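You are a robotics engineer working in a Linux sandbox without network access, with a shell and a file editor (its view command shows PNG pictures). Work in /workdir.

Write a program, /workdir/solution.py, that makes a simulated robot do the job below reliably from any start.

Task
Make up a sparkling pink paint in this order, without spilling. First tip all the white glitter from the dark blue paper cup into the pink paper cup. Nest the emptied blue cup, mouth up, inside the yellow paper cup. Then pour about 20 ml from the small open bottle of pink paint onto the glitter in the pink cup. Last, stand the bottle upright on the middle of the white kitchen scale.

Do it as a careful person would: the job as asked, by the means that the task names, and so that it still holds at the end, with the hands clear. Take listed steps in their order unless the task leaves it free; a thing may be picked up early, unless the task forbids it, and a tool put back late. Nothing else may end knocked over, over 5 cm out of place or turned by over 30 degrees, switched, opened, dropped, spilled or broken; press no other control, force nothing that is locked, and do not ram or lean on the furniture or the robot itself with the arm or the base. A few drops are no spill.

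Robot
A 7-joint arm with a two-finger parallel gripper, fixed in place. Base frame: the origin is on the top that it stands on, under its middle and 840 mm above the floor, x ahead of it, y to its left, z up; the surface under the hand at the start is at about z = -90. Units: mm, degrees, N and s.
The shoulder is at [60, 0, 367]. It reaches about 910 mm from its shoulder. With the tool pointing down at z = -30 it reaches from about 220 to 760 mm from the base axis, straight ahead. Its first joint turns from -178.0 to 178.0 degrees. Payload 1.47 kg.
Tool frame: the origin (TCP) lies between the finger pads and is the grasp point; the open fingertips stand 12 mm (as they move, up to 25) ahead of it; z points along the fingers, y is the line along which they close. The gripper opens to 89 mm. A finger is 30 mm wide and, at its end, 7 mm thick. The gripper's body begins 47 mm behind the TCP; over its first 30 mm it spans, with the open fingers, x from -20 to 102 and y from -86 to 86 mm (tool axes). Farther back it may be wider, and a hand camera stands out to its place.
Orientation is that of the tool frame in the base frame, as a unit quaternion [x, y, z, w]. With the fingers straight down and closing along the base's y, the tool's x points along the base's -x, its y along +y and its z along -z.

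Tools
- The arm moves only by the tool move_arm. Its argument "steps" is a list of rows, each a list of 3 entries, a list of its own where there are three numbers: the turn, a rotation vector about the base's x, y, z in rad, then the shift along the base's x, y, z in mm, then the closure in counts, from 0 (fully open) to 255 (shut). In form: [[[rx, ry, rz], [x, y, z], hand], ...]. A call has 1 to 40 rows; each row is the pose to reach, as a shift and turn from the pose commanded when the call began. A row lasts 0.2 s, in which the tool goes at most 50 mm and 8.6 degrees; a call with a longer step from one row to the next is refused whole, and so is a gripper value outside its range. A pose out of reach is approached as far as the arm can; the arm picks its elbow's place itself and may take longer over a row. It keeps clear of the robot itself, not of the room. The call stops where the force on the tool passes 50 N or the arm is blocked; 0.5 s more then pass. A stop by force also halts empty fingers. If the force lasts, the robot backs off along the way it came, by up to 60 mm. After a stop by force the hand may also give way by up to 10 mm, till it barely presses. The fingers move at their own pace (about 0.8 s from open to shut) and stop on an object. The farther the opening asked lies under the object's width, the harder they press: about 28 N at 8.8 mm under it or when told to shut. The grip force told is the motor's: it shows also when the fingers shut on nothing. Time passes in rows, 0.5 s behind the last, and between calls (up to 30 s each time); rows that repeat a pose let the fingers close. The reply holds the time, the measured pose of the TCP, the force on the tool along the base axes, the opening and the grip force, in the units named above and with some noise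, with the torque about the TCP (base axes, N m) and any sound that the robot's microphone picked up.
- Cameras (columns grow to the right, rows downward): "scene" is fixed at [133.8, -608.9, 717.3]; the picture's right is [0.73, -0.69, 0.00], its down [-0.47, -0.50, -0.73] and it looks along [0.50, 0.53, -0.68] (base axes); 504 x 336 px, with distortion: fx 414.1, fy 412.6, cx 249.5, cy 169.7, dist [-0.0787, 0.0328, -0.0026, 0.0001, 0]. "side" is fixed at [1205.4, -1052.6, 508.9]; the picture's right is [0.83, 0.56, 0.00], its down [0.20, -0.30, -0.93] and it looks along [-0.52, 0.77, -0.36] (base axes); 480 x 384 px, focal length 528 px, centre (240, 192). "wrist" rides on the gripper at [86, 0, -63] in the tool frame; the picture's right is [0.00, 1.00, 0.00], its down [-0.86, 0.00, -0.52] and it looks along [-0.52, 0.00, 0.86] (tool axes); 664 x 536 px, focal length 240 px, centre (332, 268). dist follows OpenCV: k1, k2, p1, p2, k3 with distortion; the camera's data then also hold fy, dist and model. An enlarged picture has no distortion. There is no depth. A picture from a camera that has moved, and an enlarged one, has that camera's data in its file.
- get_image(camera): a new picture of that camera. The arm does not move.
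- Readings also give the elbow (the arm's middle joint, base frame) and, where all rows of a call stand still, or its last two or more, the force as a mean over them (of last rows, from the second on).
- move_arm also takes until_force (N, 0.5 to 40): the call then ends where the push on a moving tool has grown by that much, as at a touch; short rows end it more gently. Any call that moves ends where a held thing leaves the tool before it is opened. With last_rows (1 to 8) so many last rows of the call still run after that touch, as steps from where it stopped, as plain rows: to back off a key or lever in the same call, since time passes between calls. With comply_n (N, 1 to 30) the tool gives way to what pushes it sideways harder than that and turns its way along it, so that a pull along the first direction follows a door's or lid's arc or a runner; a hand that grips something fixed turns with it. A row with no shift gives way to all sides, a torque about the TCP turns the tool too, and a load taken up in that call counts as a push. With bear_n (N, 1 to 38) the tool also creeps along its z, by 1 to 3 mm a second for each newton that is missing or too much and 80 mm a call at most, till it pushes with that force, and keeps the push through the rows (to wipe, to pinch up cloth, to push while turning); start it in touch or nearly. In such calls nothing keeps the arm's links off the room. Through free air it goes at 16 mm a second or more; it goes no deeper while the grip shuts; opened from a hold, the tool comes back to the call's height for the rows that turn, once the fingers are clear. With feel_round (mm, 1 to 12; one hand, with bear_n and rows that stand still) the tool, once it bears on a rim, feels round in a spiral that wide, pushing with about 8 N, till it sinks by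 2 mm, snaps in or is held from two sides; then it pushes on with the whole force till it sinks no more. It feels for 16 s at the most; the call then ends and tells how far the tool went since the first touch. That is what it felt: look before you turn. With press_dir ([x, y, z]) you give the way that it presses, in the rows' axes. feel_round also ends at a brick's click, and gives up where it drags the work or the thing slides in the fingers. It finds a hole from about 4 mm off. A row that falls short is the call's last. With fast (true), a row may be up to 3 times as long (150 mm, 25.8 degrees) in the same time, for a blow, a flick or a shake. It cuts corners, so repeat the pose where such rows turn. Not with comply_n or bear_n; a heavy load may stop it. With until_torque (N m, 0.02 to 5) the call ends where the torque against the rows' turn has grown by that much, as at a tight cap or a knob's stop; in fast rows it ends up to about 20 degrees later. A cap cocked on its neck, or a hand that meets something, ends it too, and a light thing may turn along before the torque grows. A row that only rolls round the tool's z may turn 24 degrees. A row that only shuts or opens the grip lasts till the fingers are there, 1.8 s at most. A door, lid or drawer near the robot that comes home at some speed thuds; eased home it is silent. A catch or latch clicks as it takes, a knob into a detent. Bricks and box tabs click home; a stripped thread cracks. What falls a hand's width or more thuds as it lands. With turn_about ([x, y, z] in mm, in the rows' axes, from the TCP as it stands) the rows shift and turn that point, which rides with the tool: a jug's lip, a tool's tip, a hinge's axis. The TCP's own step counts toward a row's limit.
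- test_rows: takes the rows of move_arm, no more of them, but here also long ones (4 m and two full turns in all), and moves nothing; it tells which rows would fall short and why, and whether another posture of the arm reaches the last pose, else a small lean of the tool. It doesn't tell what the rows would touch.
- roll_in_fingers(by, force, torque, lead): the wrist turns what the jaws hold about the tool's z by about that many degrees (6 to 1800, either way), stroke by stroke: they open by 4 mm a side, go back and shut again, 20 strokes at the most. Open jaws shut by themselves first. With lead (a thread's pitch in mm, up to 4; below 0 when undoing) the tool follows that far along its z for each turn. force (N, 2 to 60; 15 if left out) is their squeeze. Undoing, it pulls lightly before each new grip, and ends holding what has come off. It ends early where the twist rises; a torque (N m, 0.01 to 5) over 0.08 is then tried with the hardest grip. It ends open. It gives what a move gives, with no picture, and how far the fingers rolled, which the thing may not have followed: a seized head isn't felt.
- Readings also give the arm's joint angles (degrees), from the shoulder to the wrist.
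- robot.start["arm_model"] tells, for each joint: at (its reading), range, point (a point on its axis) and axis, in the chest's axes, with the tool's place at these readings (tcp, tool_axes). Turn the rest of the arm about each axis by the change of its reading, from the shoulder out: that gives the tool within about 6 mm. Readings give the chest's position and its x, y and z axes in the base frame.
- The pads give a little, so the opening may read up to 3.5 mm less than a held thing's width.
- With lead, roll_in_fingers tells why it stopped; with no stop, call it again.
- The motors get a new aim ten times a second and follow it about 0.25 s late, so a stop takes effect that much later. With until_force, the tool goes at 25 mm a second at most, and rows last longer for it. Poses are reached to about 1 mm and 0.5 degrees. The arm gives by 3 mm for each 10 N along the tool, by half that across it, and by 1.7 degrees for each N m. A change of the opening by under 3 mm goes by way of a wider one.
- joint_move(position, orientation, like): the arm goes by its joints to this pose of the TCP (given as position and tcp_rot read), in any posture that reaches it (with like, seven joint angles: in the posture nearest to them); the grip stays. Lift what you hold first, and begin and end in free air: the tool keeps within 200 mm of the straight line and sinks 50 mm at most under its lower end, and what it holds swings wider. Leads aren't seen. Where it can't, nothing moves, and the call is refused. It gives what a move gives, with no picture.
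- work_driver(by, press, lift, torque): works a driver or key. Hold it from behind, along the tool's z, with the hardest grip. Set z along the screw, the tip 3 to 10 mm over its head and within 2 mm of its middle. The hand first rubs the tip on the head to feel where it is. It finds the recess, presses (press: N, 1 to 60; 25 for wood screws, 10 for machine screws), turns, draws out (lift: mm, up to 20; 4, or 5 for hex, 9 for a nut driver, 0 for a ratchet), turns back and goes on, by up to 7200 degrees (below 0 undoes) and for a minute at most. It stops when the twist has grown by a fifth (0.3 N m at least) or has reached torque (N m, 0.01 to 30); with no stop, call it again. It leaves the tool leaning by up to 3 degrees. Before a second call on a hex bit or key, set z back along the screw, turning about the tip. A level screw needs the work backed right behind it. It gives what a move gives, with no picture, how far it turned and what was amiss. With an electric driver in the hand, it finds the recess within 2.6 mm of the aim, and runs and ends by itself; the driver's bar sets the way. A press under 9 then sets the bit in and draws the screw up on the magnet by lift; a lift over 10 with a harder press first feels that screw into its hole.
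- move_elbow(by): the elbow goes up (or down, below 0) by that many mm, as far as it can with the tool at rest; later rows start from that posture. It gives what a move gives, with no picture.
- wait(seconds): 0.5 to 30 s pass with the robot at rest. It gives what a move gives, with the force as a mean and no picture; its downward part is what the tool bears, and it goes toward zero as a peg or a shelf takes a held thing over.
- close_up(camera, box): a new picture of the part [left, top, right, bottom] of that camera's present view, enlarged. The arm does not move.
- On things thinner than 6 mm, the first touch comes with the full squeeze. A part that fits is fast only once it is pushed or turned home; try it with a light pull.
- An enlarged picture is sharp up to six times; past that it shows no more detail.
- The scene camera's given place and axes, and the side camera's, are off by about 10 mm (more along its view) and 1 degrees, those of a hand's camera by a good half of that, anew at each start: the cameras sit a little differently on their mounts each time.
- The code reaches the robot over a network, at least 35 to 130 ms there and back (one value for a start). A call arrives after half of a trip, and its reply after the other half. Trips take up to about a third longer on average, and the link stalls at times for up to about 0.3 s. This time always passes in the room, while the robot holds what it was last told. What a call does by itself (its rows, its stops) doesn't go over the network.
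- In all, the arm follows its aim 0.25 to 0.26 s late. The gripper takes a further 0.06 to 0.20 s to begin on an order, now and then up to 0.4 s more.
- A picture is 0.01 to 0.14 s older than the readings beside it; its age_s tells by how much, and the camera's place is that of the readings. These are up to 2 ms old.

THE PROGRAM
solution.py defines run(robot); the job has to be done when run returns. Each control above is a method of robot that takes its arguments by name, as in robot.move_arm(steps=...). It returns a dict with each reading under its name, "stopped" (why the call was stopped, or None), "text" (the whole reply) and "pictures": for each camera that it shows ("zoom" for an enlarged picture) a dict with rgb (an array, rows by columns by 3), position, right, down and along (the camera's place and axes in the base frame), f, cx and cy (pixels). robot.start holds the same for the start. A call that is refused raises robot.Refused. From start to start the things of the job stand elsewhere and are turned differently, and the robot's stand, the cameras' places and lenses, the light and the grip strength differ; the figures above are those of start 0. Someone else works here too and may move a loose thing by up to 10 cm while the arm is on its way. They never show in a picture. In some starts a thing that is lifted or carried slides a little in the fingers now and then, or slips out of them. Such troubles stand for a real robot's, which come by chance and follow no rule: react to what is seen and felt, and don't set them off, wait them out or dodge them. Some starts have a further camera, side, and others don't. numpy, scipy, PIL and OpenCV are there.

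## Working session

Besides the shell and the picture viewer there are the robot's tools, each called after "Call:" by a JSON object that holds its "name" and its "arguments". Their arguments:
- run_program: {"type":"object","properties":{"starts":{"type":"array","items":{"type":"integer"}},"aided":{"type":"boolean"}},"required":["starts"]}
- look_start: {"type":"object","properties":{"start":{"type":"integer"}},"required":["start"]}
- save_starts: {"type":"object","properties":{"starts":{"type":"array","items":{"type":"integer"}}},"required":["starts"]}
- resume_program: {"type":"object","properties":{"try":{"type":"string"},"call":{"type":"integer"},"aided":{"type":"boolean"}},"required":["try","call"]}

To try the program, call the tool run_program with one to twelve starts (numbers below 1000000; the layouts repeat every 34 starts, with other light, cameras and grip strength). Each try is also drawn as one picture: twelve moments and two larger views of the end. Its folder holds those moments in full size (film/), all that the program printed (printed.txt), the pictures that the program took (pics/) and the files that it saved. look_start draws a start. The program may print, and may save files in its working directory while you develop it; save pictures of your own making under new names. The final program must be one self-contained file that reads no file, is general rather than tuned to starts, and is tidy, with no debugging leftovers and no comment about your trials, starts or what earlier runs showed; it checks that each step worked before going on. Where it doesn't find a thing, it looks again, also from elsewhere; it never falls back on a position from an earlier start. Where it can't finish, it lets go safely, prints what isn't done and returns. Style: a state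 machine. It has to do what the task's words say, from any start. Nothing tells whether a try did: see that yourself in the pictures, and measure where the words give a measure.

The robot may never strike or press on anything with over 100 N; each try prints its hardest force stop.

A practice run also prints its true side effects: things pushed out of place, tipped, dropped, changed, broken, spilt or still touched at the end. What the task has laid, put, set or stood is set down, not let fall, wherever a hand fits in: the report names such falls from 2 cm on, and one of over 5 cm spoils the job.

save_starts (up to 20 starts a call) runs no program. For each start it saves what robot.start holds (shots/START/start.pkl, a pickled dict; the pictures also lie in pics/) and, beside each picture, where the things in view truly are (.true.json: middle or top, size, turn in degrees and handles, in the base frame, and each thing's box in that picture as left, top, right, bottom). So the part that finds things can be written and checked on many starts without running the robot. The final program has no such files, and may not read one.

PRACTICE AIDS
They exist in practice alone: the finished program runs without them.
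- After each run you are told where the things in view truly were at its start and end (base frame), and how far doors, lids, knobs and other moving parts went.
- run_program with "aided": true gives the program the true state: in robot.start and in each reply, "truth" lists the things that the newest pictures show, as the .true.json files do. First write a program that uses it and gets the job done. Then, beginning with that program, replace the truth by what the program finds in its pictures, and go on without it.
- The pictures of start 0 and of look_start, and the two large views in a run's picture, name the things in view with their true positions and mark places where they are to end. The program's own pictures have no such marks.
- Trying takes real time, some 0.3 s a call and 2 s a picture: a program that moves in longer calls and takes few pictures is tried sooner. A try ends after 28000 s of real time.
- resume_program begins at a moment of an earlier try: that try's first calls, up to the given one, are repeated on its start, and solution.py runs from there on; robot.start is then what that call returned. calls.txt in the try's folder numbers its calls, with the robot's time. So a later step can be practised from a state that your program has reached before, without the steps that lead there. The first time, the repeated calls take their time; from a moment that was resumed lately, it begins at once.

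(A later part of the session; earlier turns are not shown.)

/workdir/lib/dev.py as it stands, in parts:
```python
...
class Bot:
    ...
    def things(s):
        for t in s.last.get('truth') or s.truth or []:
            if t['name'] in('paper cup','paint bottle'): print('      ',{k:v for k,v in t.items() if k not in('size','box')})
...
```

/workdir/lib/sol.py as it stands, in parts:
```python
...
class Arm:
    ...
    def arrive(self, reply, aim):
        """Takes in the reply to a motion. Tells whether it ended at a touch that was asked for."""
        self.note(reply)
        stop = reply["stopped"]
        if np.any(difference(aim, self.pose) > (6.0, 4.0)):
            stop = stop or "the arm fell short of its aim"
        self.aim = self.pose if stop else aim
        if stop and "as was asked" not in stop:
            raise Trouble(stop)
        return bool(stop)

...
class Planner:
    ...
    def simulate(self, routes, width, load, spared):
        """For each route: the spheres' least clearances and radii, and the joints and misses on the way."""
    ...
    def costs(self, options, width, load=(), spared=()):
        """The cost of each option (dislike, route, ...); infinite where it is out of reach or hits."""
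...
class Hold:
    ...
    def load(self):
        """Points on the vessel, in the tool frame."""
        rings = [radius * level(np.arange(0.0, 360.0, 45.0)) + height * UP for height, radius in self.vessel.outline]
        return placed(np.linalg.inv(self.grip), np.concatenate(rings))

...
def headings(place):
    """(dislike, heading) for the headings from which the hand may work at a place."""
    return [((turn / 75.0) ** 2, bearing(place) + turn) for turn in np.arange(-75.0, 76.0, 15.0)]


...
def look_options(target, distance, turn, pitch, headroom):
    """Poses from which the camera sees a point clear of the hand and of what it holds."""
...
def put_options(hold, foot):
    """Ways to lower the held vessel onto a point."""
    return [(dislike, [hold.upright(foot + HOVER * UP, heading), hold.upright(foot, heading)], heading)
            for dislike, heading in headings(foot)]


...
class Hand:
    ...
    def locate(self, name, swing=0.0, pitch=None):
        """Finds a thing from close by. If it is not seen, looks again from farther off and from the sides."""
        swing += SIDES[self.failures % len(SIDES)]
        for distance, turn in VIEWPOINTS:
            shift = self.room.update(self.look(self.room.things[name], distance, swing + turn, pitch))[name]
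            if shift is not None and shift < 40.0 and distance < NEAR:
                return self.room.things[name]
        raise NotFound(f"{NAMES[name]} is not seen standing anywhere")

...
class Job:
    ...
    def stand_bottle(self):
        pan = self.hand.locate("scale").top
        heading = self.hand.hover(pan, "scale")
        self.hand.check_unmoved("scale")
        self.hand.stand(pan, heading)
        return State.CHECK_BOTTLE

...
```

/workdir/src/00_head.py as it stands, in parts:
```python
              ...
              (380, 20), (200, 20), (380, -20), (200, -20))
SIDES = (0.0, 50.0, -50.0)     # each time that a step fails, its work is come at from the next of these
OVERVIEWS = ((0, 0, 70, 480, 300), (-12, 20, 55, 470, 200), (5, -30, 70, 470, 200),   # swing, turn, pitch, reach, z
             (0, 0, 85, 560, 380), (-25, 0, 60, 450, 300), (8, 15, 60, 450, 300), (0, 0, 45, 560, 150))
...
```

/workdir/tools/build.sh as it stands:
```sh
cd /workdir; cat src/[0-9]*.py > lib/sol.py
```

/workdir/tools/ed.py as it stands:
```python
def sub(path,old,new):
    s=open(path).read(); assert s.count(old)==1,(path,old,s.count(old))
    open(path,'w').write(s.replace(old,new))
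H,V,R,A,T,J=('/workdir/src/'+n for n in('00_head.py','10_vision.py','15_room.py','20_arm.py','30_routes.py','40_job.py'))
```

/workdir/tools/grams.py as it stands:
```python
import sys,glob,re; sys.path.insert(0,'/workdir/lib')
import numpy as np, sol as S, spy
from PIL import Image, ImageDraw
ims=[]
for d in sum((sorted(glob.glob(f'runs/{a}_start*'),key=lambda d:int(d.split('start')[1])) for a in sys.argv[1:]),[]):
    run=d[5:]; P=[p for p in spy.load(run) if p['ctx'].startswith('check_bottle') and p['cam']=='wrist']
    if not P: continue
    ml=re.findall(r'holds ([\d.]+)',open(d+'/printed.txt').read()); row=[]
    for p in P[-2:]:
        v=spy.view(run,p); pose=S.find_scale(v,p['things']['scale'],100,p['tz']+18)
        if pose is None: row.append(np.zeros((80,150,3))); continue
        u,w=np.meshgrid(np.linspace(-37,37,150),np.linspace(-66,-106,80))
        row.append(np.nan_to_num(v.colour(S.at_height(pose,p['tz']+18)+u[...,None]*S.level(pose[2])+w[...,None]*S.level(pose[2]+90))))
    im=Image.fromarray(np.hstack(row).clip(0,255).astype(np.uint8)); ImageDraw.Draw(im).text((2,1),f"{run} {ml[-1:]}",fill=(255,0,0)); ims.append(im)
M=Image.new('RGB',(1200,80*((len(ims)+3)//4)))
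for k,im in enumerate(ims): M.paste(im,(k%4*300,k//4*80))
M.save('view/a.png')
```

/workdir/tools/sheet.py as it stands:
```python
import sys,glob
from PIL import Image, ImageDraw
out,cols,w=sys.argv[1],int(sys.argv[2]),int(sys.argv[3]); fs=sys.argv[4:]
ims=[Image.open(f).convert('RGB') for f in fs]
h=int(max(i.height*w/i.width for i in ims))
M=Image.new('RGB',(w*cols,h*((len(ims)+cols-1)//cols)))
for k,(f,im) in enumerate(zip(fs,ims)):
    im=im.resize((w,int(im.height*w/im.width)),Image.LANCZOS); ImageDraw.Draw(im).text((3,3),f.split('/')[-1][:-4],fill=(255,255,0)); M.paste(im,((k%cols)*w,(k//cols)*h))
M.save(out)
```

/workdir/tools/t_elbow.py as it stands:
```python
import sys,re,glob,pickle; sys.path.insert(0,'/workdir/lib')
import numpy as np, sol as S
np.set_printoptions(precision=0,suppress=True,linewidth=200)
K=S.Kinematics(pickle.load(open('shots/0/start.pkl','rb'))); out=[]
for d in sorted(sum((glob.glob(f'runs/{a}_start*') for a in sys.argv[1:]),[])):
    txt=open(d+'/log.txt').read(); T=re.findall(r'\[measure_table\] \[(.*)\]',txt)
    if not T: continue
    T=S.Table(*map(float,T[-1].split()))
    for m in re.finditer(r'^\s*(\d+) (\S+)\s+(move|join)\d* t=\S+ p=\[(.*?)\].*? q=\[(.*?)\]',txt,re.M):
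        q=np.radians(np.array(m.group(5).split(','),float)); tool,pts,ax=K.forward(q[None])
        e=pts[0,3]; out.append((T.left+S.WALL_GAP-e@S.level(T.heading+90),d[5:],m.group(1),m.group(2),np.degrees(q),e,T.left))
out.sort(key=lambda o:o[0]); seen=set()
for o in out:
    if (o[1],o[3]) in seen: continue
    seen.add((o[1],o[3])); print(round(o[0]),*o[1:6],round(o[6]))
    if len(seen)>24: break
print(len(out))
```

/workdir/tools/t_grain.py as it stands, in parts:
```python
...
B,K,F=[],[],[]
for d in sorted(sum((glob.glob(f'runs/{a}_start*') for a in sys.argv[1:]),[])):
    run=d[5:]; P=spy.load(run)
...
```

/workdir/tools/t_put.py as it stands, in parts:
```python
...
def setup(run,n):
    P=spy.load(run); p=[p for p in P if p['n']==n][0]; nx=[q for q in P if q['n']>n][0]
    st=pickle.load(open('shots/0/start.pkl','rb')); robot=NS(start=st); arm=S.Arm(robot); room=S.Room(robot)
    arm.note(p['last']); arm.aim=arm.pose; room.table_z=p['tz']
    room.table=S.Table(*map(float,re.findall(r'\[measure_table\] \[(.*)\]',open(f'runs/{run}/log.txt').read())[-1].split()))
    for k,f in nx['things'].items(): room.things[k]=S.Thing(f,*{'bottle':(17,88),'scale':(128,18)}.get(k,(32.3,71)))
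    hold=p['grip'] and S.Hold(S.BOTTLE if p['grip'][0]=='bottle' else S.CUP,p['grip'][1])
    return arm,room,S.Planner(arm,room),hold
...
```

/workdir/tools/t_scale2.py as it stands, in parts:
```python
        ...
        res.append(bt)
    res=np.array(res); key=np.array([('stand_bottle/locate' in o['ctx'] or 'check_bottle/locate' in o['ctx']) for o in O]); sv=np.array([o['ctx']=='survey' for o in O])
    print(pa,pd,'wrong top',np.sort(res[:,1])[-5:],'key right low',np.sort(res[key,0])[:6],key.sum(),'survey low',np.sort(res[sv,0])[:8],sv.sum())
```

View /workdir/runs/030_start41/film.png

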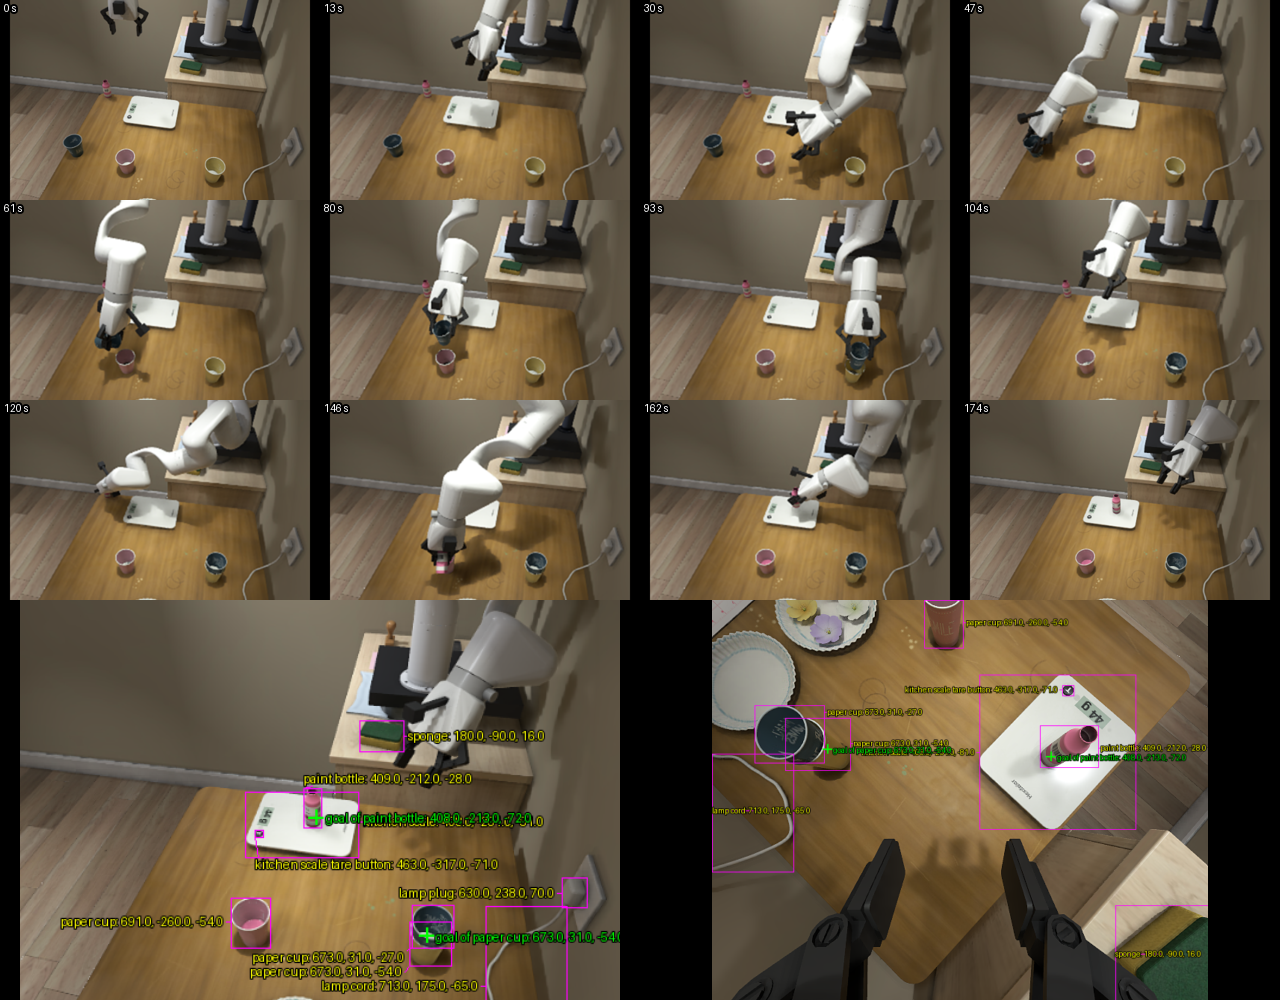

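```bash
cd /workdir; cat > tools/t_side.py <<'E'
import sys,glob; sys.path.insert(0,'tools')
from t_put import *
SW=(0,35,50,70,-50,-70); tot=[]
for d in sorted(sum((glob.glob(f'runs/{a}_start*') for a in sys.argv[1:]),[])):
    run=d[5:]; Ps=spy.load(run); k=[i for i,p in enumerate(Ps) if p['ctx'].startswith('stand_bottle/locate')]
    if not k: continue
    row=[]
    for swing in SW:
        arm,room,P,hold=setup(run,Ps[k[0]-1]['n']); sc=room.things['scale']
        O=S.look_options(sc.top,200+1.5*(sc.radius-32.3),swing,hold.pitch,100.)
        c=P.costs(O,arm.width,hold.load); i=c.argmin()
        _,_,j,_=P.simulate([O[i][1]],arm.width,hold.load,[]); arm.joints=np.radians(j[-1,0]); arm.aim=arm.pose=O[i][1][-1]
        c2=P.costs(S.put_options(hold,sc.top),arm.width,hold.load,['scale'])
        row.append((c[i]-O[i][0],c2.min()))
    tot.append(row); print(run,round(hold.pitch),round(np.linalg.norm(sc.foot[:2]-[60,0])),' | '.join(f'{a:4.1f} {b:4.1f}' for a,b in row))
print(SW); print(np.minimum(np.array(tot),30).mean(0).round(1).tolist())
E
python3 tools/t_side.py 024 028 029 030
```

```text
024_start0 48 404  0.0  0.6 |  0.0  0.6 |  0.0  0.6 |  0.0  0.7 |  0.0  0.8 |  0.0  0.8
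024_start10 48 405  0.0  0.7 |  0.0  0.7 |  0.0  0.7 |  0.0  0.7 |  0.0  1.7 |  0.0  1.7
024_start11 48 440  0.0  0.6 |  0.0  0.8 |  0.0  0.7 |  0.2  0.7 |  0.0  0.6 |  0.0  0.6
024_start12 36 425  0.7  2.2 |  0.0  inf |  0.0  2.2 |  0.0  1.3 |  0.0  1.0 |  0.0  1.0
024_start13 48 484  0.0  0.3 |  0.0  0.9 |  0.0  1.1 |  0.0  0.7 |  0.0  0.3 |  0.0  0.3
024_start5 42 426  0.0  1.0 |  0.0  1.0 |  0.0  1.0 |  0.0  1.0 |  0.0  0.6 |  0.0  0.6
024_start6 42 352  0.0  1.0 |  0.0  1.0 |  0.0  1.0 |  0.0  1.0 |  0.6  1.1 |  3.7  6.5
024_start8 42 391  0.2  8.6 |  0.1  0.8 |  0.1  0.8 |  0.0  0.8 |  0.0  0.6 |  0.0  0.6
028_start12 36 425  0.0  1.0 |  0.0  inf |  0.0  inf |  0.0  1.4 |  0.0  1.0 |  0.0  1.0
028_start17 51 460  0.0  0.2 |  0.0  0.2 |  0.0  0.2 |  0.0  0.2 |  0.0  0.2 |  0.0  0.2
028_start18 57 351  0.2  0.7 |  0.0  0.6 |  0.0  0.6 |  0.0  0.6 |  0.0  0.6 |  0.0  0.6
028_start20 42 433  0.0  inf |  0.0  inf |  0.0  1.8 |  0.0  2.0 |  0.0  0.6 |  0.0  0.6
028_start21 39 424  0.2  1.1 |  0.1  1.0 |  0.1  1.0 |  0.0  0.8 |  0.2  0.6 |  0.2  0.6
028_start22 42 417  0.0  5.1 |  0.0  5.1 |  0.0  5.1 |  0.0  2.1 |  0.8  1.1 |  0.0  1.0
028_start23 55 374  0.1  0.6 |  0.0  0.6 |  0.0  0.6 |  0.0  0.6 |  0.6  2.4 |  0.6  2.4
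028_start7 52 411  0.0  0.4 |  0.0  0.4 |  0.0  0.4 |  0.0  0.6 |  0.5  7.9 |  0.5  7.9
029_start20 42 433  0.0  9.3 |  0.0  9.3 |  0.0  1.4 |  0.0  2.1 |  0.0  0.6 |  0.0  0.6
029_start21 39 418  0.0  1.0 |  0.0  1.0 |  0.0  1.0 |  0.0  1.0 |  0.0  1.0 |  0.0  1.0
029_start23 58 377  0.0  0.8 |  0.0  0.8 |  0.0  0.4 |  0.0  0.4 |  0.0  0.6 |  0.0  0.6
029_start37 42 460  0.0  0.6 |  0.0  0.6 |  0.0  0.6 |  0.0  0.6 |  0.0  0.6 |  0.0  0.6
029_start45 48 439  0.0  0.7 |  0.0  0.7 |  0.0  0.7 |  0.1  0.4 |  0.0  0.6 |  0.0  0.6
029_start49 48 497  0.0  0.2 |  0.0  0.2 |  0.1  0.6 |  0.1  0.6 |  0.0  0.2 |  0.0  0.4
029_start53 42 436  0.0  1.0 |  0.0  1.0 |  0.0  1.0 |  0.0  0.9 |  0.0  0.6 |  0.1  0.6
030_start34 48 403  0.0  0.6 |  0.0  0.6 |  0.0  0.6 |  0.0  0.6 |  0.0  2.8 |  0.0  2.8
030_start35 42 366  0.0  1.6 |  0.0  1.6 |  0.0  1.6 |  0.0  1.5 |  0.0  1.5 |  3.4  1.4
030_start36 42 418  0.5  1.0 |  0.0  4.4 |  0.0  4.4 |  0.0  3.0 |  0.5  1.0 |  0.0  0.9
030_start38 42 397  0.1  9.2 |  0.0  3.7 |  0.0  3.7 |  0.0  0.9 |  0.0  0.6 |  0.0  0.6
030_start39 42 423  0.0  1.0 |  0.0  1.0 |  0.0  1.0 |  0.0  1.0 |  0.0  0.6 |  0.0  0.6
030_start40 42 351  0.4  1.1 |  0.0  1.0 |  0.0  1.0 |  0.0  1.0 |  0.4  1.1 |  3.6  6.3
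030_start41 42 411  0.0 11.0 |  0.0 11.0 |  0.8  1.1 |  0.8  1.1 |  0.0  1.2 |  0.0  1.2
030_start42 45 390  0.0  3.1 |  0.0  3.1 |  0.0  3.1 |  0.0  1.3 |  0.0  0.6 |  0.0  0.6
030_start43 44 402  0.0  1.1 |  0.0  1.1 |  0.0  1.1 |  0.0  1.0 |  0.2  1.0 |  0.2  1.0
030_start44 43 405  0.0  1.3 |  0.0  2.6 |  0.0  2.6 |  0.0  2.0 |  1.4  3.7 |  1.4  3.7
(0, 35, 50, 70, -50, -70)
[[0.1, 3.0], [0.0, 4.5], [0.0, 2.2], [0.0, 1.1], [0.2, 1.2], [0.4, 1.5]]
```

```bash
cd /workdir; python3 - <<'E'
import sys; sys.path.insert(0,'tools')
from ed import *
sub(H,'''SIDES = (0.0, 50.0, -50.0)     # each time that a step fails, its work is come at from the next of these
''','''MAX_TURN = 75.0            # the hand works at most this far off the line from the shoulder
RETRY_TURN = 50.0          # each time that a step fails, its work is come at from so much farther round
SCALE_TURN = 70.0          # the scale lies too near the robot to be come at head-on
''')
sub(T,'for turn in np.arange(-75.0, 76.0, 15.0)]','for turn in np.linspace(-MAX_TURN, MAX_TURN, 11)]')
sub(T,'[((turn / 75.0) ** 2,','[((turn / MAX_TURN) ** 2,')
sub(J,'''        swing += SIDES[self.failures % len(SIDES)]
''','''        swing = (swing + RETRY_TURN * self.failures + MAX_TURN) % (2 * MAX_TURN) - MAX_TURN
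''')
sub(J,'''        pan = self.hand.locate("scale").top
''','''        pan = self.hand.locate("scale", SCALE_TURN).top
''')
sub(A,'> (6.0, 4.0)):','> (9.0, 4.0)):')
E
sh tools/build.sh; python3 -c "
import sys; sys.path.insert(0,'lib'); import sol"; awk 'length>120{print FILENAME": "FNR": "length}' src/*.py; cat solution.py
```

```text
import sys; sys.path.insert(0,'/workdir/lib')
import spy
def run(robot): spy.run(robot)
```

Call:
{"name": "run_program", "arguments": {"starts": [46,47,48,50,51,52,54,55,56,57], "aided": true}}

```text
start 46: the program ran to its end; ended at 171 s after 128 calls; force stops 0; side effects: none; picture: runs/031_start46/film.png
truly, at the start (base frame, mm): paper cup middle [695.0, 422.0, -54.0], turned 130.0 degrees; paper cup middle [522.0, 394.0, -54.0], turned 124.0 degrees; paper cup middle [299.0, 493.0, -54.0], turned -158.0 degrees; paint bottle middle [600.0, 144.0, -46.0], turned -147.0 degrees; kitchen scale pan top [417.0, 231.0, -72.0], turned 45.0 degrees; sponge middle [191.0, 134.0, 16.0]; kitchen scale middle [429.0, 218.0, -81.0], turned 45.0 degrees; kitchen scale tare button middle [529.0, 196.0, -71.0], slid to -0.0 (shut 0.0, open 2.0)
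truly, at the end (base frame, mm): paper cup middle [298.0, 493.0, -30.0], turned 157.0 degrees; paper cup middle [522.0, 394.0, -54.0], turned 124.0 degrees; paper cup middle [298.0, 493.0, -54.0], turned -158.0 degrees; paint bottle middle [416.0, 230.0, -28.0], turned -158.0 degrees; kitchen scale pan top [417.0, 231.0, -72.0], turned 45.0 degrees; sponge middle [191.0, 134.0, 16.0]; kitchen scale middle [429.0, 218.0, -81.0], turned 45.0 degrees; kitchen scale tare button middle [529.0, 196.0, -71.0], slid to -0.0 (shut 0.0, open 2.0); cotton rag middle [14.0, 5.0, 3.0], its own corners [[10.0, -175.0, 3.0], [184.0, -13.0, 4.0], [22.0, 167.0, 3.0], [-152.0, 6.0, 5.0]], 100% lying open
truly, parts that move: kitchen scale tare button slides from 0 (shut) to 2 (open) mm: -0 at the start, -0 to -0 on the way, -0 at the end; lamp button slides from 0 (shut) to 3 (open) mm: -0 at the start, -0 to -0 on the way, -0 at the end
The pink cup holds 20.5 ml of paint.
The bottle stands 2 mm from the middle of the pan.
The job is done.

start 47: the program ran to its end; ended at 164 s after 128 calls; force stops 0; side effects: none; picture: runs/031_start47/film.png
truly, at the start (base frame, mm): paper cup middle [391.0, 728.0, -54.0], turned -17.0 degrees; paper cup middle [243.0, 623.0, -54.0], turned 142.0 degrees; paper cup middle [205.0, 758.0, -54.0], turned 43.0 degrees; paint bottle middle [487.0, 667.0, -46.0], turned -9.0 degrees; kitchen scale pan top [215.0, 458.0, -72.0], turned 90.0 degrees; sponge middle [90.0, 230.0, 16.0]; kitchen scale middle [233.0, 458.0, -81.0], turned 90.0 degrees
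truly, at the end (base frame, mm): paper cup middle [205.0, 758.0, -27.0], turned 15.0 degrees; paper cup middle [243.0, 623.0, -54.0], turned 142.0 degrees; paper cup middle [205.0, 758.0, -54.0], turned 43.0 degrees; paint bottle middle [216.0, 458.0, -28.0], turned 48.0 degrees; kitchen scale pan top [215.0, 458.0, -72.0], turned 90.0 degrees; sponge middle [90.0, 230.0, 16.0]; kitchen scale middle [233.0, 458.0, -81.0], turned 90.0 degrees; kitchen scale tare button middle [319.0, 513.0, -71.0], slid to -0.0 (shut 0.0, open 2.0); cotton rag middle [56.0, 14.0, 3.0], its own corners [[181.0, -117.0, 3.0], [189.0, 121.0, 4.0], [-52.0, 133.0, 3.0], [-62.0, -103.0, 5.0]], 100% lying open
truly, parts that move: kitchen scale tare button slides from 0 (shut) to 2 (open) mm: -0 at the start, -0 to -0 on the way, -0 at the end; lamp button slides from 0 (shut) to 3 (open) mm: -0 at the start, -0 to -0 on the way, -0 at the end
The pink cup holds 20.9 ml of paint.
The bottle stands 4 mm from the middle of the pan.
The job is done.

start 48: the program ran to its end; ended at 170 s after 130 calls; force stops 0; side effects: none; picture: runs/031_start48/film.png
truly, at the start (base frame, mm): paper cup middle [345.0, 417.0, -54.0], turned 60.0 degrees; paper cup middle [218.0, 636.0, -54.0], turned -10.0 degrees; paper cup middle [18.0, 658.0, -54.0], turned -64.0 degrees; paint bottle middle [398.0, 539.0, -46.0], turned -44.0 degrees; kitchen scale pan top [153.0, 408.0, -72.0], turned 90.0 degrees; kitchen scale middle [171.0, 408.0, -81.0], turned 90.0 degrees; sponge middle [90.0, 180.0, 16.0]; kitchen scale tare button middle [257.0, 463.0, -71.0], slid to -0.0 (shut 0.0, open 2.0)
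truly, at the end (base frame, mm): paper cup middle [18.0, 658.0, -30.0], turned 139.0 degrees; paper cup middle [218.0, 636.0, -54.0], turned -10.0 degrees; paper cup middle [18.0, 658.0, -54.0], turned -63.0 degrees; paint bottle middle [154.0, 408.0, -28.0], turned -85.0 degrees; kitchen scale pan top [153.0, 408.0, -72.0], turned 90.0 degrees; sponge middle [90.0, 180.0, 16.0]; kitchen scale middle [171.0, 408.0, -81.0], turned 90.0 degrees; kitchen scale tare button middle [257.0, 463.0, -71.0], slid to -0.0 (shut 0.0, open 2.0); cotton rag middle [56.0, -36.0, 3.0], its own corners [[181.0, -167.0, 3.0], [189.0, 71.0, 4.0], [-52.0, 83.0, 3.0], [-62.0, -153.0, 5.0]], 100% lying open
truly, parts that move: kitchen scale tare button slides from 0 (shut) to 2 (open) mm: -0 at the start, -0 to -0 on the way, -0 at the end; lamp button slides from 0 (shut) to 3 (open) mm: -0 at the start, -0 to -0 on the way, -0 at the end
The pink cup holds 20.5 ml of paint.
The bottle stands 2 mm from the middle of the pan.
The job is done.

start 50: the program ran to its end; ended at 181 s after 128 calls; force stops 0; side effects: none; picture: runs/031_start50/film.png
truly, at the start (base frame, mm): paper cup middle [768.0, -348.0, -54.0], turned 53.0 degrees; paper cup middle [644.0, 69.0, -54.0], turned -161.0 degrees; paper cup middle [559.0, 267.0, -54.0], turned -70.0 degrees; paint bottle middle [391.0, -271.0, -46.0], turned 176.0 degrees; kitchen scale pan top [408.0, 15.0, -72.0], turned 0.0 degrees; kitchen scale tare button middle [463.0, -89.0, -71.0], slid to -0.0 (shut 0.0, open 2.0); sponge middle [180.0, 10.0, 16.0]; kitchen scale middle [408.0, -3.0, -81.0], turned 0.0 degrees
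truly, at the end (base frame, mm): paper cup middle [559.0, 267.0, -27.0], turned 122.0 degrees; paper cup middle [644.0, 69.0, -54.0], turned -161.0 degrees; paper cup middle [559.0, 267.0, -54.0], turned -70.0 degrees; paint bottle middle [407.0, 13.0, -28.0], turned 7.0 degrees; kitchen scale pan top [408.0, 15.0, -72.0], turned 0.0 degrees; kitchen scale tare button middle [463.0, -89.0, -71.0], slid to -0.0 (shut 0.0, open 2.0); sponge middle [180.0, 10.0, 16.0]; kitchen scale middle [408.0, -3.0, -81.0], turned 0.0 degrees; cotton rag middle [-36.0, 44.0, 3.0], its own corners [[-167.0, -81.0, 3.0], [71.0, -89.0, 4.0], [83.0, 152.0, 3.0], [-153.0, 162.0, 5.0]], 100% lying open
truly, parts that move: kitchen scale tare button slides from 0 (shut) to 2 (open) mm: -0 at the start, -0 to -0 on the way, -0 at the end; lamp button slides from 0 (shut) to 3 (open) mm: -0 at the start, -0 to -0 on the way, -0 at the end
The pink cup holds 19.2 ml of paint.
The bottle stands 1 mm from the middle of the pan.
The job is done.

start 51: the program ran to its end; ended at 175 s after 128 calls; force stops 0; side effects: none; picture: runs/031_start51/film.png
truly, at the start (base frame, mm): paper cup middle [315.0, 695.0, -54.0], turned 17.0 degrees; paper cup middle [184.0, 665.0, -54.0], turned 91.0 degrees; paper cup middle [164.0, 765.0, -54.0], turned 80.0 degrees; paint bottle middle [413.0, 685.0, -46.0], turned 50.0 degrees; kitchen scale pan top [65.0, 458.0, -72.0], turned 90.0 degrees
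truly, at the end (base frame, mm): paper cup middle [164.0, 766.0, -30.0], turned 58.0 degrees; paper cup middle [184.0, 665.0, -54.0], turned 91.0 degrees; paper cup middle [164.0, 766.0, -54.0], turned 81.0 degrees; paint bottle middle [65.0, 458.0, -28.0], turned 140.0 degrees; kitchen scale pan top [65.0, 458.0, -72.0], turned 90.0 degrees; sponge middle [90.0, 230.0, 16.0]; kitchen scale middle [83.0, 458.0, -81.0], turned 90.0 degrees; kitchen scale tare button middle [169.0, 513.0, -71.0], slid to -0.0 (shut 0.0, open 2.0); cotton rag middle [56.0, 14.0, 3.0], its own corners [[181.0, -117.0, 3.0], [189.0, 121.0, 4.0], [-52.0, 133.0, 3.0], [-62.0, -103.0, 5.0]], 100% lying open
truly, parts that move: kitchen scale tare button slides from 0 (shut) to 2 (open) mm: -0 at the start, -0 to -0 on the way, -0 at the end; lamp button slides from 0 (shut) to 3 (open) mm: -0 at the start, -0 to -0 on the way, -0 at the end
The pink cup holds 17.4 ml of paint.
The bottle stands 2 mm from the middle of the pan.
The job is done.

start 52: the program ran to its end; ended at 162 s after 128 calls; force stops 0; side effects: none; picture: runs/031_start52/film.png
truly, at the start (base frame, mm): paper cup middle [730.0, -243.0, -54.0], turned -71.0 degrees; paper cup middle [688.0, -40.0, -54.0], turned 118.0 degrees; paper cup middle [541.0, 126.0, -54.0], turned -45.0 degrees; paint bottle middle [579.0, -118.0, -46.0], turned 122.0 degrees; kitchen scale pan top [408.0, -47.0, -72.0], turned 0.0 degrees; sponge middle [180.0, -90.0, 16.0]; lamp plug middle [630.0, 238.0, 70.0], turned 0.0 degrees
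truly, at the end (base frame, mm): paper cup middle [542.0, 128.0, -30.0], turned -3.0 degrees; paper cup middle [688.0, -40.0, -54.0], turned 118.0 degrees; paper cup middle [542.0, 128.0, -54.0], turned -48.0 degrees; paint bottle middle [407.0, -47.0, -28.0], turned -157.0 degrees; kitchen scale pan top [408.0, -47.0, -72.0], turned 0.0 degrees; sponge middle [180.0, -90.0, 16.0]; kitchen scale middle [408.0, -65.0, -81.0], turned 0.0 degrees; kitchen scale tare button middle [463.0, -151.0, -71.0], slid to -0.0 (shut 0.0, open 2.0); cotton rag middle [-36.0, -56.0, 3.0], its own corners [[-167.0, -181.0, 3.0], [71.0, -189.0, 4.0], [83.0, 52.0, 3.0], [-153.0, 62.0, 5.0]], 100% lying open
truly, parts that move: kitchen scale tare button slides from 0 (shut) to 2 (open) mm: -0 at the start, -0 to -0 on the way, -0 at the end; lamp button slides from 0 (shut) to 3 (open) mm: -0 at the start, -0 to -0 on the way, -0 at the end
The pink cup holds 20.0 ml of paint.
The bottle stands 0 mm from the middle of the pan.
The job is done.

start 54: the program ran to its end; ended at 174 s after 128 calls; force stops 0; side effects: none; picture: runs/031_start54/film.png
truly, at the start (base frame, mm): paper cup middle [629.0, -485.0, -54.0], turned -96.0 degrees; paper cup middle [760.0, -182.0, -54.0], turned -56.0 degrees; paper cup middle [683.0, 48.0, -54.0], turned 23.0 degrees; paint bottle middle [471.0, -377.0, -46.0], turned 144.0 degrees; kitchen scale pan top [458.0, -174.0, -72.0], turned 0.0 degrees; sponge middle [230.0, -90.0, 16.0]
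truly, at the end (base frame, mm): paper cup middle [683.0, 48.0, -28.0], turned -49.0 degrees; paper cup middle [760.0, -182.0, -54.0], turned -56.0 degrees; paper cup middle [683.0, 48.0, -54.0], turned 23.0 degrees; paint bottle middle [457.0, -173.0, -28.0], turned 148.0 degrees; kitchen scale pan top [458.0, -174.0, -72.0], turned 0.0 degrees; sponge middle [230.0, -90.0, 16.0]; kitchen scale middle [458.0, -192.0, -81.0], turned 0.0 degrees; kitchen scale tare button middle [513.0, -278.0, -71.0], slid to -0.0 (shut 0.0, open 2.0); cotton rag middle [14.0, -56.0, 3.0], its own corners [[-117.0, -181.0, 3.0], [121.0, -189.0, 4.0], [133.0, 52.0, 3.0], [-103.0, 62.0, 5.0]], 100% lying open
truly, parts that move: kitchen scale tare button slides from 0 (shut) to 2 (open) mm: -0 at the start, -0 to -0 on the way, -0 at the end; lamp button slides from 0 (shut) to 3 (open) mm: -0 at the start, -0 to -0 on the way, -0 at the end
The pink cup holds 20.0 ml of paint.
The bottle stands 3 mm from the middle of the pan.
The job is done.

start 55: the program ran to its end; ended at 165 s after 128 calls; force stops 0; side effects: none; picture: runs/031_start55/film.png
truly, at the start (base frame, mm): paper cup middle [302.0, -761.0, -54.0], turned -64.0 degrees; paper cup middle [377.0, -494.0, -54.0], turned 72.0 degrees; paper cup middle [592.0, -389.0, -54.0], turned 126.0 degrees; paint bottle middle [270.0, -616.0, -46.0], turned -152.0 degrees; kitchen scale pan top [311.0, -334.0, -72.0], turned -45.0 degrees; kitchen scale tare button middle [276.0, -447.0, -71.0], slid to -0.0 (shut 0.0, open 2.0); kitchen scale middle [298.0, -347.0, -81.0], turned -45.0 degrees
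truly, at the end (base frame, mm): paper cup middle [592.0, -389.0, -30.0], turned -30.0 degrees; paper cup middle [377.0, -494.0, -54.0], turned 72.0 degrees; paper cup middle [592.0, -389.0, -54.0], turned 126.0 degrees; paint bottle middle [309.0, -335.0, -28.0], turned 166.0 degrees; kitchen scale pan top [311.0, -334.0, -72.0], turned -45.0 degrees; sponge middle [134.0, -120.0, 16.0]; kitchen scale middle [298.0, -347.0, -81.0], turned -45.0 degrees; kitchen scale tare button middle [276.0, -447.0, -71.0], slid to -0.0 (shut 0.0, open 2.0); lamp plug middle [684.0, -206.0, 70.0], turned -45.0 degrees; cotton rag middle [5.0, 57.0, 3.0], its own corners [[-175.0, 61.0, 3.0], [-13.0, -113.0, 4.0], [167.0, 49.0, 3.0], [6.0, 223.0, 5.0]], 100% lying open
truly, parts that move: kitchen scale tare button slides from 0 (shut) to 2 (open) mm: -0 at the start, -0 to -0 on the way, -0 at the end; lamp button slides from 0 (shut) to 3 (open) mm: -0 at the start, -0 to -0 on the way, -0 at the end
The pink cup holds 19.6 ml of paint.
The bottle stands 3 mm from the middle of the pan.
The job is done.

start 56: the program ran to its end; ended at 190 s after 150 calls; force stops 0; side effects: none; picture: runs/031_start56/film.png
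truly, at the start (base frame, mm): paper cup middle [514.0, -388.0, -54.0], turned -83.0 degrees; paper cup middle [750.0, -112.0, -54.0], turned 127.0 degrees; paper cup middle [783.0, 92.0, -54.0], turned -125.0 degrees; paint bottle middle [516.0, -287.0, -46.0], turned 1.0 degrees; kitchen scale pan top [458.0, -123.0, -72.0], turned 0.0 degrees; sponge middle [230.0, -40.0, 16.0]; kitchen scale middle [458.0, -141.0, -81.0], turned 0.0 degrees; kitchen scale tare button middle [513.0, -227.0, -71.0], slid to -0.0 (shut 0.0, open 2.0)
truly, at the end (base frame, mm): paper cup middle [782.0, 91.0, -27.0], turned -20.0 degrees; paper cup middle [721.0, -68.0, -54.0], turned 126.0 degrees; paper cup middle [782.0, 91.0, -54.0], turned -125.0 degrees; paint bottle middle [456.0, -124.0, -28.0], turned -16.0 degrees; kitchen scale pan top [458.0, -123.0, -72.0], turned 0.0 degrees; sponge middle [230.0, -40.0, 16.0]; kitchen scale middle [458.0, -141.0, -81.0], turned 0.0 degrees; kitchen scale tare button middle [513.0, -227.0, -71.0], slid to -0.0 (shut 0.0, open 2.0); cotton rag middle [14.0, -6.0, 3.0], its own corners [[-117.0, -131.0, 3.0], [121.0, -139.0, 4.0], [133.0, 102.0, 3.0], [-103.0, 112.0, 5.0]], 100% lying open; lamp plug middle [680.0, 288.0, 70.0], turned 0.0 degrees
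truly, parts that move: kitchen scale tare button slides from 0 (shut) to 2 (open) mm: -0 at the start, -0 to -0 on the way, -0 at the end; lamp button slides from 0 (shut) to 3 (open) mm: -0 at the start, -0 to -0 on the way, -0 at the end
TIP_GLITTER: the pink cup is out of sight
The pink cup holds 20.0 ml of paint.
The bottle stands 1 mm from the middle of the pan.
The job is done.

start 57: the program ran to its end; ended at 165 s after 128 calls; force stops 0; side effects: none; picture: runs/031_start57/film.png
truly, at the start (base frame, mm): paper cup middle [736.0, 463.0, -54.0], turned 164.0 degrees; paper cup middle [503.0, 433.0, -54.0], turned -130.0 degrees; paper cup middle [414.0, 380.0, -54.0], turned -99.0 degrees; paint bottle middle [414.0, 161.0, -46.0], turned -161.0 degrees; kitchen scale pan top [257.0, 320.0, -72.0], turned 45.0 degrees; lamp plug middle [207.0, 684.0, 70.0], turned 45.0 degrees; kitchen scale middle [269.0, 308.0, -81.0], turned 45.0 degrees; sponge middle [120.0, 134.0, 16.0]; kitchen scale tare button middle [369.0, 286.0, -71.0], slid to -0.0 (shut 0.0, open 2.0); lamp cord middle [310.0, 699.0, -65.0]
truly, at the end (base frame, mm): paper cup middle [415.0, 381.0, -30.0], turned 171.0 degrees; paper cup middle [503.0, 433.0, -54.0], turned -130.0 degrees; paper cup middle [415.0, 381.0, -54.0], turned -99.0 degrees; paint bottle middle [256.0, 322.0, -28.0], turned -127.0 degrees; kitchen scale pan top [257.0, 320.0, -72.0], turned 45.0 degrees; kitchen scale tare button middle [369.0, 286.0, -71.0], slid to -0.0 (shut 0.0, open 2.0); sponge middle [120.0, 134.0, 16.0]; kitchen scale middle [269.0, 308.0, -81.0], turned 45.0 degrees
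truly, parts that move: kitchen scale tare button slides from 0 (shut) to 2 (open) mm: -0 at the start, -0 to -0 on the way, -0 at the end; lamp button slides from 0 (shut) to 3 (open) mm: -0 at the start, -0 to -0 on the way, -0 at the end
The pink cup holds 20.0 ml of paint.
The bottle stands 3 mm from the middle of the pan.
The job is done.
```

```bash
cd /workdir; python3 tools/summ.py 031; grep -c "leant\|hardest press" runs/031*/log.txt | tr '\n' ' '; echo; sed -n '/ 36 tip\| 37 tip/,/check_glitter/p' runs/031_start56/log.txt | grep -v "refine\|find_slide" | cut -c1-190 | head -60; python3 tools/grams.py 031; python3 tools/t_elbow.py 031 | head -4
```

```text
031_start46 P42 g0.0 g0.123 shift63:yellow=None low-0.5 shift69:yellow=None noglance70y P36 ml20.4 cost113:2.7 shift116:scale=None low0.1 498 s
031_start47 P36 H35:[-0.1, -4.5, 2.2]1/1 H38:[0.2, -4.1, 1.6]1/0 H43:[0.3, -4.9, 2.4]56/55 H50:[0.1, -3.1, 1.1]1/0 g0.0 H54:[0.4, -4.9, 1.2]32/31 g0.12 H58:[-0.3, -3.5, 1.2]1/0 H62:[0.3, -4.3, 1.8]1/0 shift62:yellow=None noglance63y H65:[-0.1, -3.9, 1.6]1/0 low-0.0 H68:[0.4, -4.0, 1.9]1/0 shift68:yellow=None noglance69y P48 H92:[0.3, -4.2, 0.9]0/0 H95:[-0.2, -3.9, 0.4]0/0 H100:[-0.0, -4.5, 0.4]55/55 shift100:pink=5.2 H108:[0.0, -4.1, 1.0]0/0 ml20.9 H112:[0.0, -4.8, 1.1]0/0 H115:[0.2, -3.9, 1.0]0/0 H117:[-0.3, -4.1, 0.2]0/0 low-0.4 TEST125 502 s
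031_start48 P42 g0.0 g0.13 shift64:yellow=None low-0.2 shift70:yellow=None noglance71y P42 ml20.4 shift117:scale=None low0.2 TEST124 502 s
031_start50 P42 g0.0 g0.151 H59:[0.3, -0.5, -3.4]1/1 shift63:yellow=None low1.2 H69:[0.3, -1.1, -3.5]1/0 shift69:yellow=None noglance70y P42 ml19.1 shift116:scale=None low0.0 509 s
031_start51 P42 g0.0 g0.135 shift63:yellow=None low-0.7 shift69:yellow=None noglance70y P48 ml17.4 shift116:scale=None low0.2 503 s
031_start52 P42 g0.0 g0.171 shift63:yellow=None low1.3 shift69:yellow=None noglance70y P48 ml20.0 shift116:scale=None low0.4 482 s
031_start54 P42 shift43:pink=4.3 g0.001 g0.124 shift63:yellow=None noglance64y low0.4 shift69:yellow=None noglance70y P36 shift101:pink=4.6 ml20.0 shift116:scale=None low0.6 511 s
031_start55 P42 g0.0 g0.101 shift63:yellow=None low0.6 shift69:yellow=None noglance70y P42 ml19.5 low0.3 486 s
031_start56 P55 shift44:pink=None noglance45p <45 TIP_GLITTER: the pink cup is out of sight> shift56:pink=None noglance57p g0.0 g0.134 shift76:yellow=None noglance77y low1.0 shift82:yellow=None noglance83y P42 ml20.0 shift138:scale=None low0.2 557 s
031_start57 P42 g0.0 g0.094 shift63:yellow=None low-0.5 shift69:yellow=None noglance70y P55 cost97:3.3 cost101:3.1 ml20.0 shift116:scale=None low0.3 466 s
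runs/031_start46/log.txt:0 runs/031_start47/log.txt:0 runs/031_start48/log.txt:0 runs/031_start50/log.txt:0 runs/031_start51/log.txt:0 runs/031_start52/log.txt:0 runs/031_start54/log.txt:0 runs/031_start55/log.txt:0 runs/031_start56/log.txt:0 runs/031_start57/log.txt:0 
138 031_start50 16 survey/look [ 54.  58. -33. 141.   8. -46.  44.] [243. 203. 485.] 314
147 031_start52 16 survey/look [ 27.  60. -32. 134. -15. -55.  36.] [319. 100. 475.] 218
147 031_start56 61 tip_glitter/tilt [  32.   79.  -24.   91. -114.   74.   27.] [323. 139. 376.] 256
157 031_start55 10 survey/look [ -9.  60. -30. 126. -16. -49.  36.] [329. -69. 474.] 314
```

View /workdir/view/a.png

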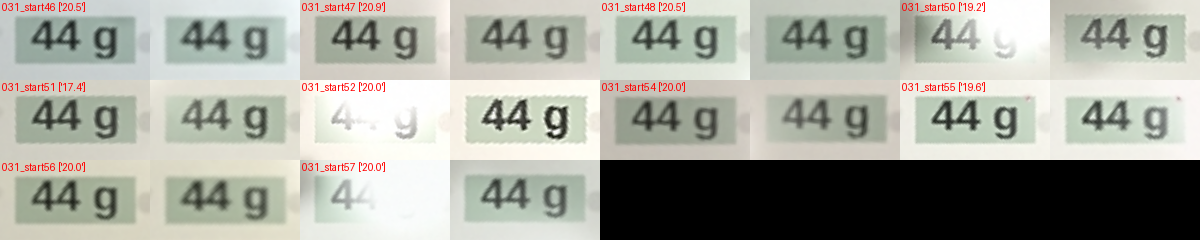

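```bash
cd /workdir; grep "\[calibrate\]" runs/03[01]*/log.txt | sed 's/runs.//; s/.log.txt: *.calibrate.//'; sed -n '1,36p' runs/031_start47/log.txt | cut -c1-200;  grep -n "truth: cup\[7[0-9]*, -[0-9]*, -54\|tip_glitter" runs/031_start56/log.txt | cut -c1-140 | head -14; python3 tools/sheet.py view/a.png 2 660 runs/031_start56/p044.png runs/031_start56/p045.png runs/031_start56/p056.png runs/031_start56/p057.png
```

```text
030_start34 [ 0.2  2.9 10.8] [-0.5 -0.3  0.2] tz -89.4
030_start35 [-0.6  0.9  3.8] [-0.1  0.3  0.4] tz -89.4
030_start36 [ 2.8  2.6 -3.3] [ 0.3 -0.1  0.4] tz -89.8
030_start38 [2.7 6.7 1.9] [-0.1  0.8 -0.1] tz -90.0
030_start39 [ 5.  -0.   7.5] [ 0.8 -0.5  0.4] tz -89.7
030_start40 [0.4 1.5 3.9] [ 0.1 -0.1  0.4] tz -88.8
030_start41 [ 4.3 -4.1  8.8] [-0.1 -0.1  0. ] tz -91.1
030_start42 [-7.9 -3.4 -2. ] [ 0.3  0.2 -0.2] tz -89.7
030_start43 [3.8 5.4 5.9] [-0.4  0.5  0.2] tz -90.0
030_start44 [-0.5 -3.9 -5. ] [-0.1  0.3 -0.2] tz -89.4
031_start46 [ -0.8  -5.1 -16.2] [ 0.3  0.3 -0.2] tz -89.6
031_start47 [0.  3.2 4.7] [ 0.2  0.1 -0.2] tz -90.0
031_start48 [5.2 2.6 4.7] [-0.3 -0.1 -0.1] tz -89.2
031_start50 [-4.6 -3.  -5.1] [-0.3  0.5 -0.1] tz -89.3
031_start51 [-3.8 -3.9 -6.4] [-0.2  0.6  0.2] tz -89.4
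031_start52 [-12.7   3.6   8.7] [-0.  -0.2  0.1] tz -90.1
031_start54 [-1.7 -5.9 -5.3] [-0.3  0.   0.1] tz -88.8
031_start55 [-2.1 -3.8  6.6] [0.2 0.1 0.3] tz -89.8
031_start56 [ 5.5  1.6 -9.3] [ 0.1  0.1 -0. ] tz -89.7
031_start57 [-4.9  2.   6.4] [ 0.8  0.1 -0.2] tz -89.4
        truth: cup[391, 728, -54, 0] cup[243, 623, -54, 0] cup[205, 758, -54, 0] bottle[487, 667, -46, 0] scale[233, 458, -81, 0]
  1 survey                       PIC wrist wrist
      [discover] blue[393.2 726.5] pink[243.  621.3] yellow[205.8 757.8] bottle[492.2 666.6] scale[213.5 455.2]
  2 survey                       move3 t=2.4 p=[234.5, 447.6, 299.3] F=[0.0, -0.3, -0.1] w=88.7 g=0.1 q=[64, 4, 5, 117, 0, 59, -107]  
  3 survey/straighten            join t=5.2 p=[233.0, 447.6, 300.0] F=[0.6, -0.7, 0.6] w=88.7 g=0.0 q=[66, -8, 3, 138, 1, 30, 0]  
  4 survey                       PIC wrist wrist
      [discover] blue[393.2 726.5] pink[243.  621.3] yellow[205.8 757.8] bottle[492.2 666.6] scale[213.5 455.2]
  5 survey/straighten            join t=7.7 p=[317.5, 393.2, 200.7] F=[0.8, -0.3, -0.1] w=88.7 g=0.0 q=[-16, 18, 56, 145, -71, -8, 30]  
  6 survey                       PIC wrist wrist
      [discover] blue[393.2 726.5] pink[243.  621.3] yellow[205.8 757.8] bottle[492.2 666.6] scale[213.5 455.2]
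  7 survey/straighten            join t=10.6 p=[190.3, 451.1, 199.9] F=[-0.3, -0.2, -0.2] w=88.7 g=0.0 q=[81, 4, -7, 141, -31, 20, 59]  
  8 survey                       PIC wrist wrist
      [discover] blue[393.2 726.5] pink[243.  621.3] yellow[205.8 757.8] bottle[492.2 666.6] scale[213.5 455.2]
      [measure_table] [  89.9  358.   214.  -510. ]
      [costs] best 0.0 of 72/99 
 10 survey/look                  move7 t=15.0 p=[161.9, 667.3, 36.5] F=[-0.7, 0.4, 0.1] w=88.7 g=0.1 q=[120, 75, -53, 99, -38, -26, 93]  
 11 survey/look                  PIC wrist wrist
      [costs] best 0.3 of 76/99 
 13 survey/look                  move7 t=18.1 p=[257.8, 562.9, 72.9] F=[0.3, -0.4, 0.6] w=88.7 g=0.2 q=[84, 77, -50, 51, -118, -64, 118]  
 14 survey/look                  PIC wrist wrist
      [costs] best 0.6 of 50/99 
 16 survey/look                  move6 t=20.9 p=[214.3, 524.1, 36.6] F=[-1.0, 0.0, 0.3] w=88.7 g=0.0 q=[105, 62, -36, 130, -17, -53, 42]  
 17 survey/look                  PIC wrist wrist
      [calibrate] [0.  3.2 4.7] [ 0.2  0.1 -0.2] tz -90.0
      [update] blue[393.5 725. ] bottle[491.8 665.8] pink[245.  620.3] scale[215.9 455.2] yellow[207.5 755.9]
      [update] blue[389.8 728.6] bottle[487.  668.2] pink[241.2 624.1] scale[212.6 459.5] yellow[203.9 759.4]
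      [update] blue[386.7 731.1] bottle[484. 672.] pink[238.4 625.7] scale[210.9 460.5] yellow[200.3 761.2]
      [update] pink[241.7 625.6] scale[213.4 460.8] yellow[204.2 760.7]
      [update] blue[388. 729.] pink[236.4 623.6] yellow[202.  759.6]
      [update] blue[389.1 726.6] pink[240.3 621.9] scale[211.7 459.1]
      [update] blue[388.7 728.9] bottle[490.1 670.2] pink[240.1 624. ] yellow[202.6 759.2]
      [measure_table] [  90.2  354.   206.  -510. ]
      [costs] best 0.0 of 9/11 
 19 take_cup/take/reset_posture  move4 t=31.4 p=[260.6, 524.8, 170.5] F=[0.1, -0.4, -0.2] w=88.7 g=0.0 q=[104, 35, -44, 137, -34, -36, 43]  
 20 take_cup/take/reset_posture/straighten join t=33.8 p=[259.6, 523.6, 170.3] F=[-0.3, -0.4, -0.6] w=88.7 g=0.0 q=[68, 26, 1, 140, 0, -31, -1]  
 21 take_cup/take/set_fingers    move1 t=34.6 p=[259.6, 523.6, 170.3] F=[0.0, -0.6, -0.4] w=88.7 g=0.0 q=[68, 26, 1, 140, 0, -31, -1]  
23:        truth: cup[721, -68, -54, 0]
64: 38 tip_glitter/begin_pour/locate/look move9 t=53.5 p=[616.6, -56.1, 85.2] F=[-0.1, 0.4, 0.0] w=53.0 g=2.5 q=[-6, 37, 0, 132, 1, -25, -1]
66: 39 tip_glitter/begin_pour/locate/look/check_hold PIC wrist wrist
72: 40 tip_glitter/begin_pour/glance/enlarged PIC zoom scene
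75: 42 tip_glitter/begin_pour       move3 t=56.2 p=[686.0, -92.4, 78.3] F=[0.6, 0.1, 0.3] w=53.0 g=2.5 q=[-25, 47, 12, 114, -17, -13, -6]  
77: 43 tip_glitter/begin_pour/tilt  move13 t=59.5 p=[724.9, -99.5, 65.1] F=[-0.5, -0.1, -0.6] w=53.0 g=2.9 q=[-5, 51, -5, 94, -58, 15, -29] 
79: 44 tip_glitter/begin_pour/check_hold PIC wrist wrist
85: 45 tip_glitter/begin_pour/check_unmoved/glance/enlarged PIC zoom scene
98: 50 tip_glitter/begin_pour/locate/look move5 t=66.4 p=[641.0, -132.2, 81.1] F=[0.1, 0.1, -0.6] w=53.0 g=3.0 q=[-71, 63, 51, 111, -38, 16,
100: 51 tip_glitter/begin_pour/locate/look/check_hold PIC wrist wrist
106: 52 tip_glitter/begin_pour/glance/enlarged PIC zoom scene
109: 54 tip_glitter/begin_pour       move5 t=69.2 p=[687.3, -93.1, 75.9] F=[0.5, 0.1, -1.5] w=53.0 g=2.5 q=[-25, 47, 12, 114, -18, -14, -4] 
111: 55 tip_glitter/begin_pour/tilt  move13 t=72.3 p=[725.7, -99.9, 64.5] F=[1.0, 0.0, 0.0] w=53.0 g=2.9 q=[-7, 51, -2, 93, -61, 16, -27]  
113: 56 tip_glitter/begin_pour/check_hold PIC wrist wrist
```

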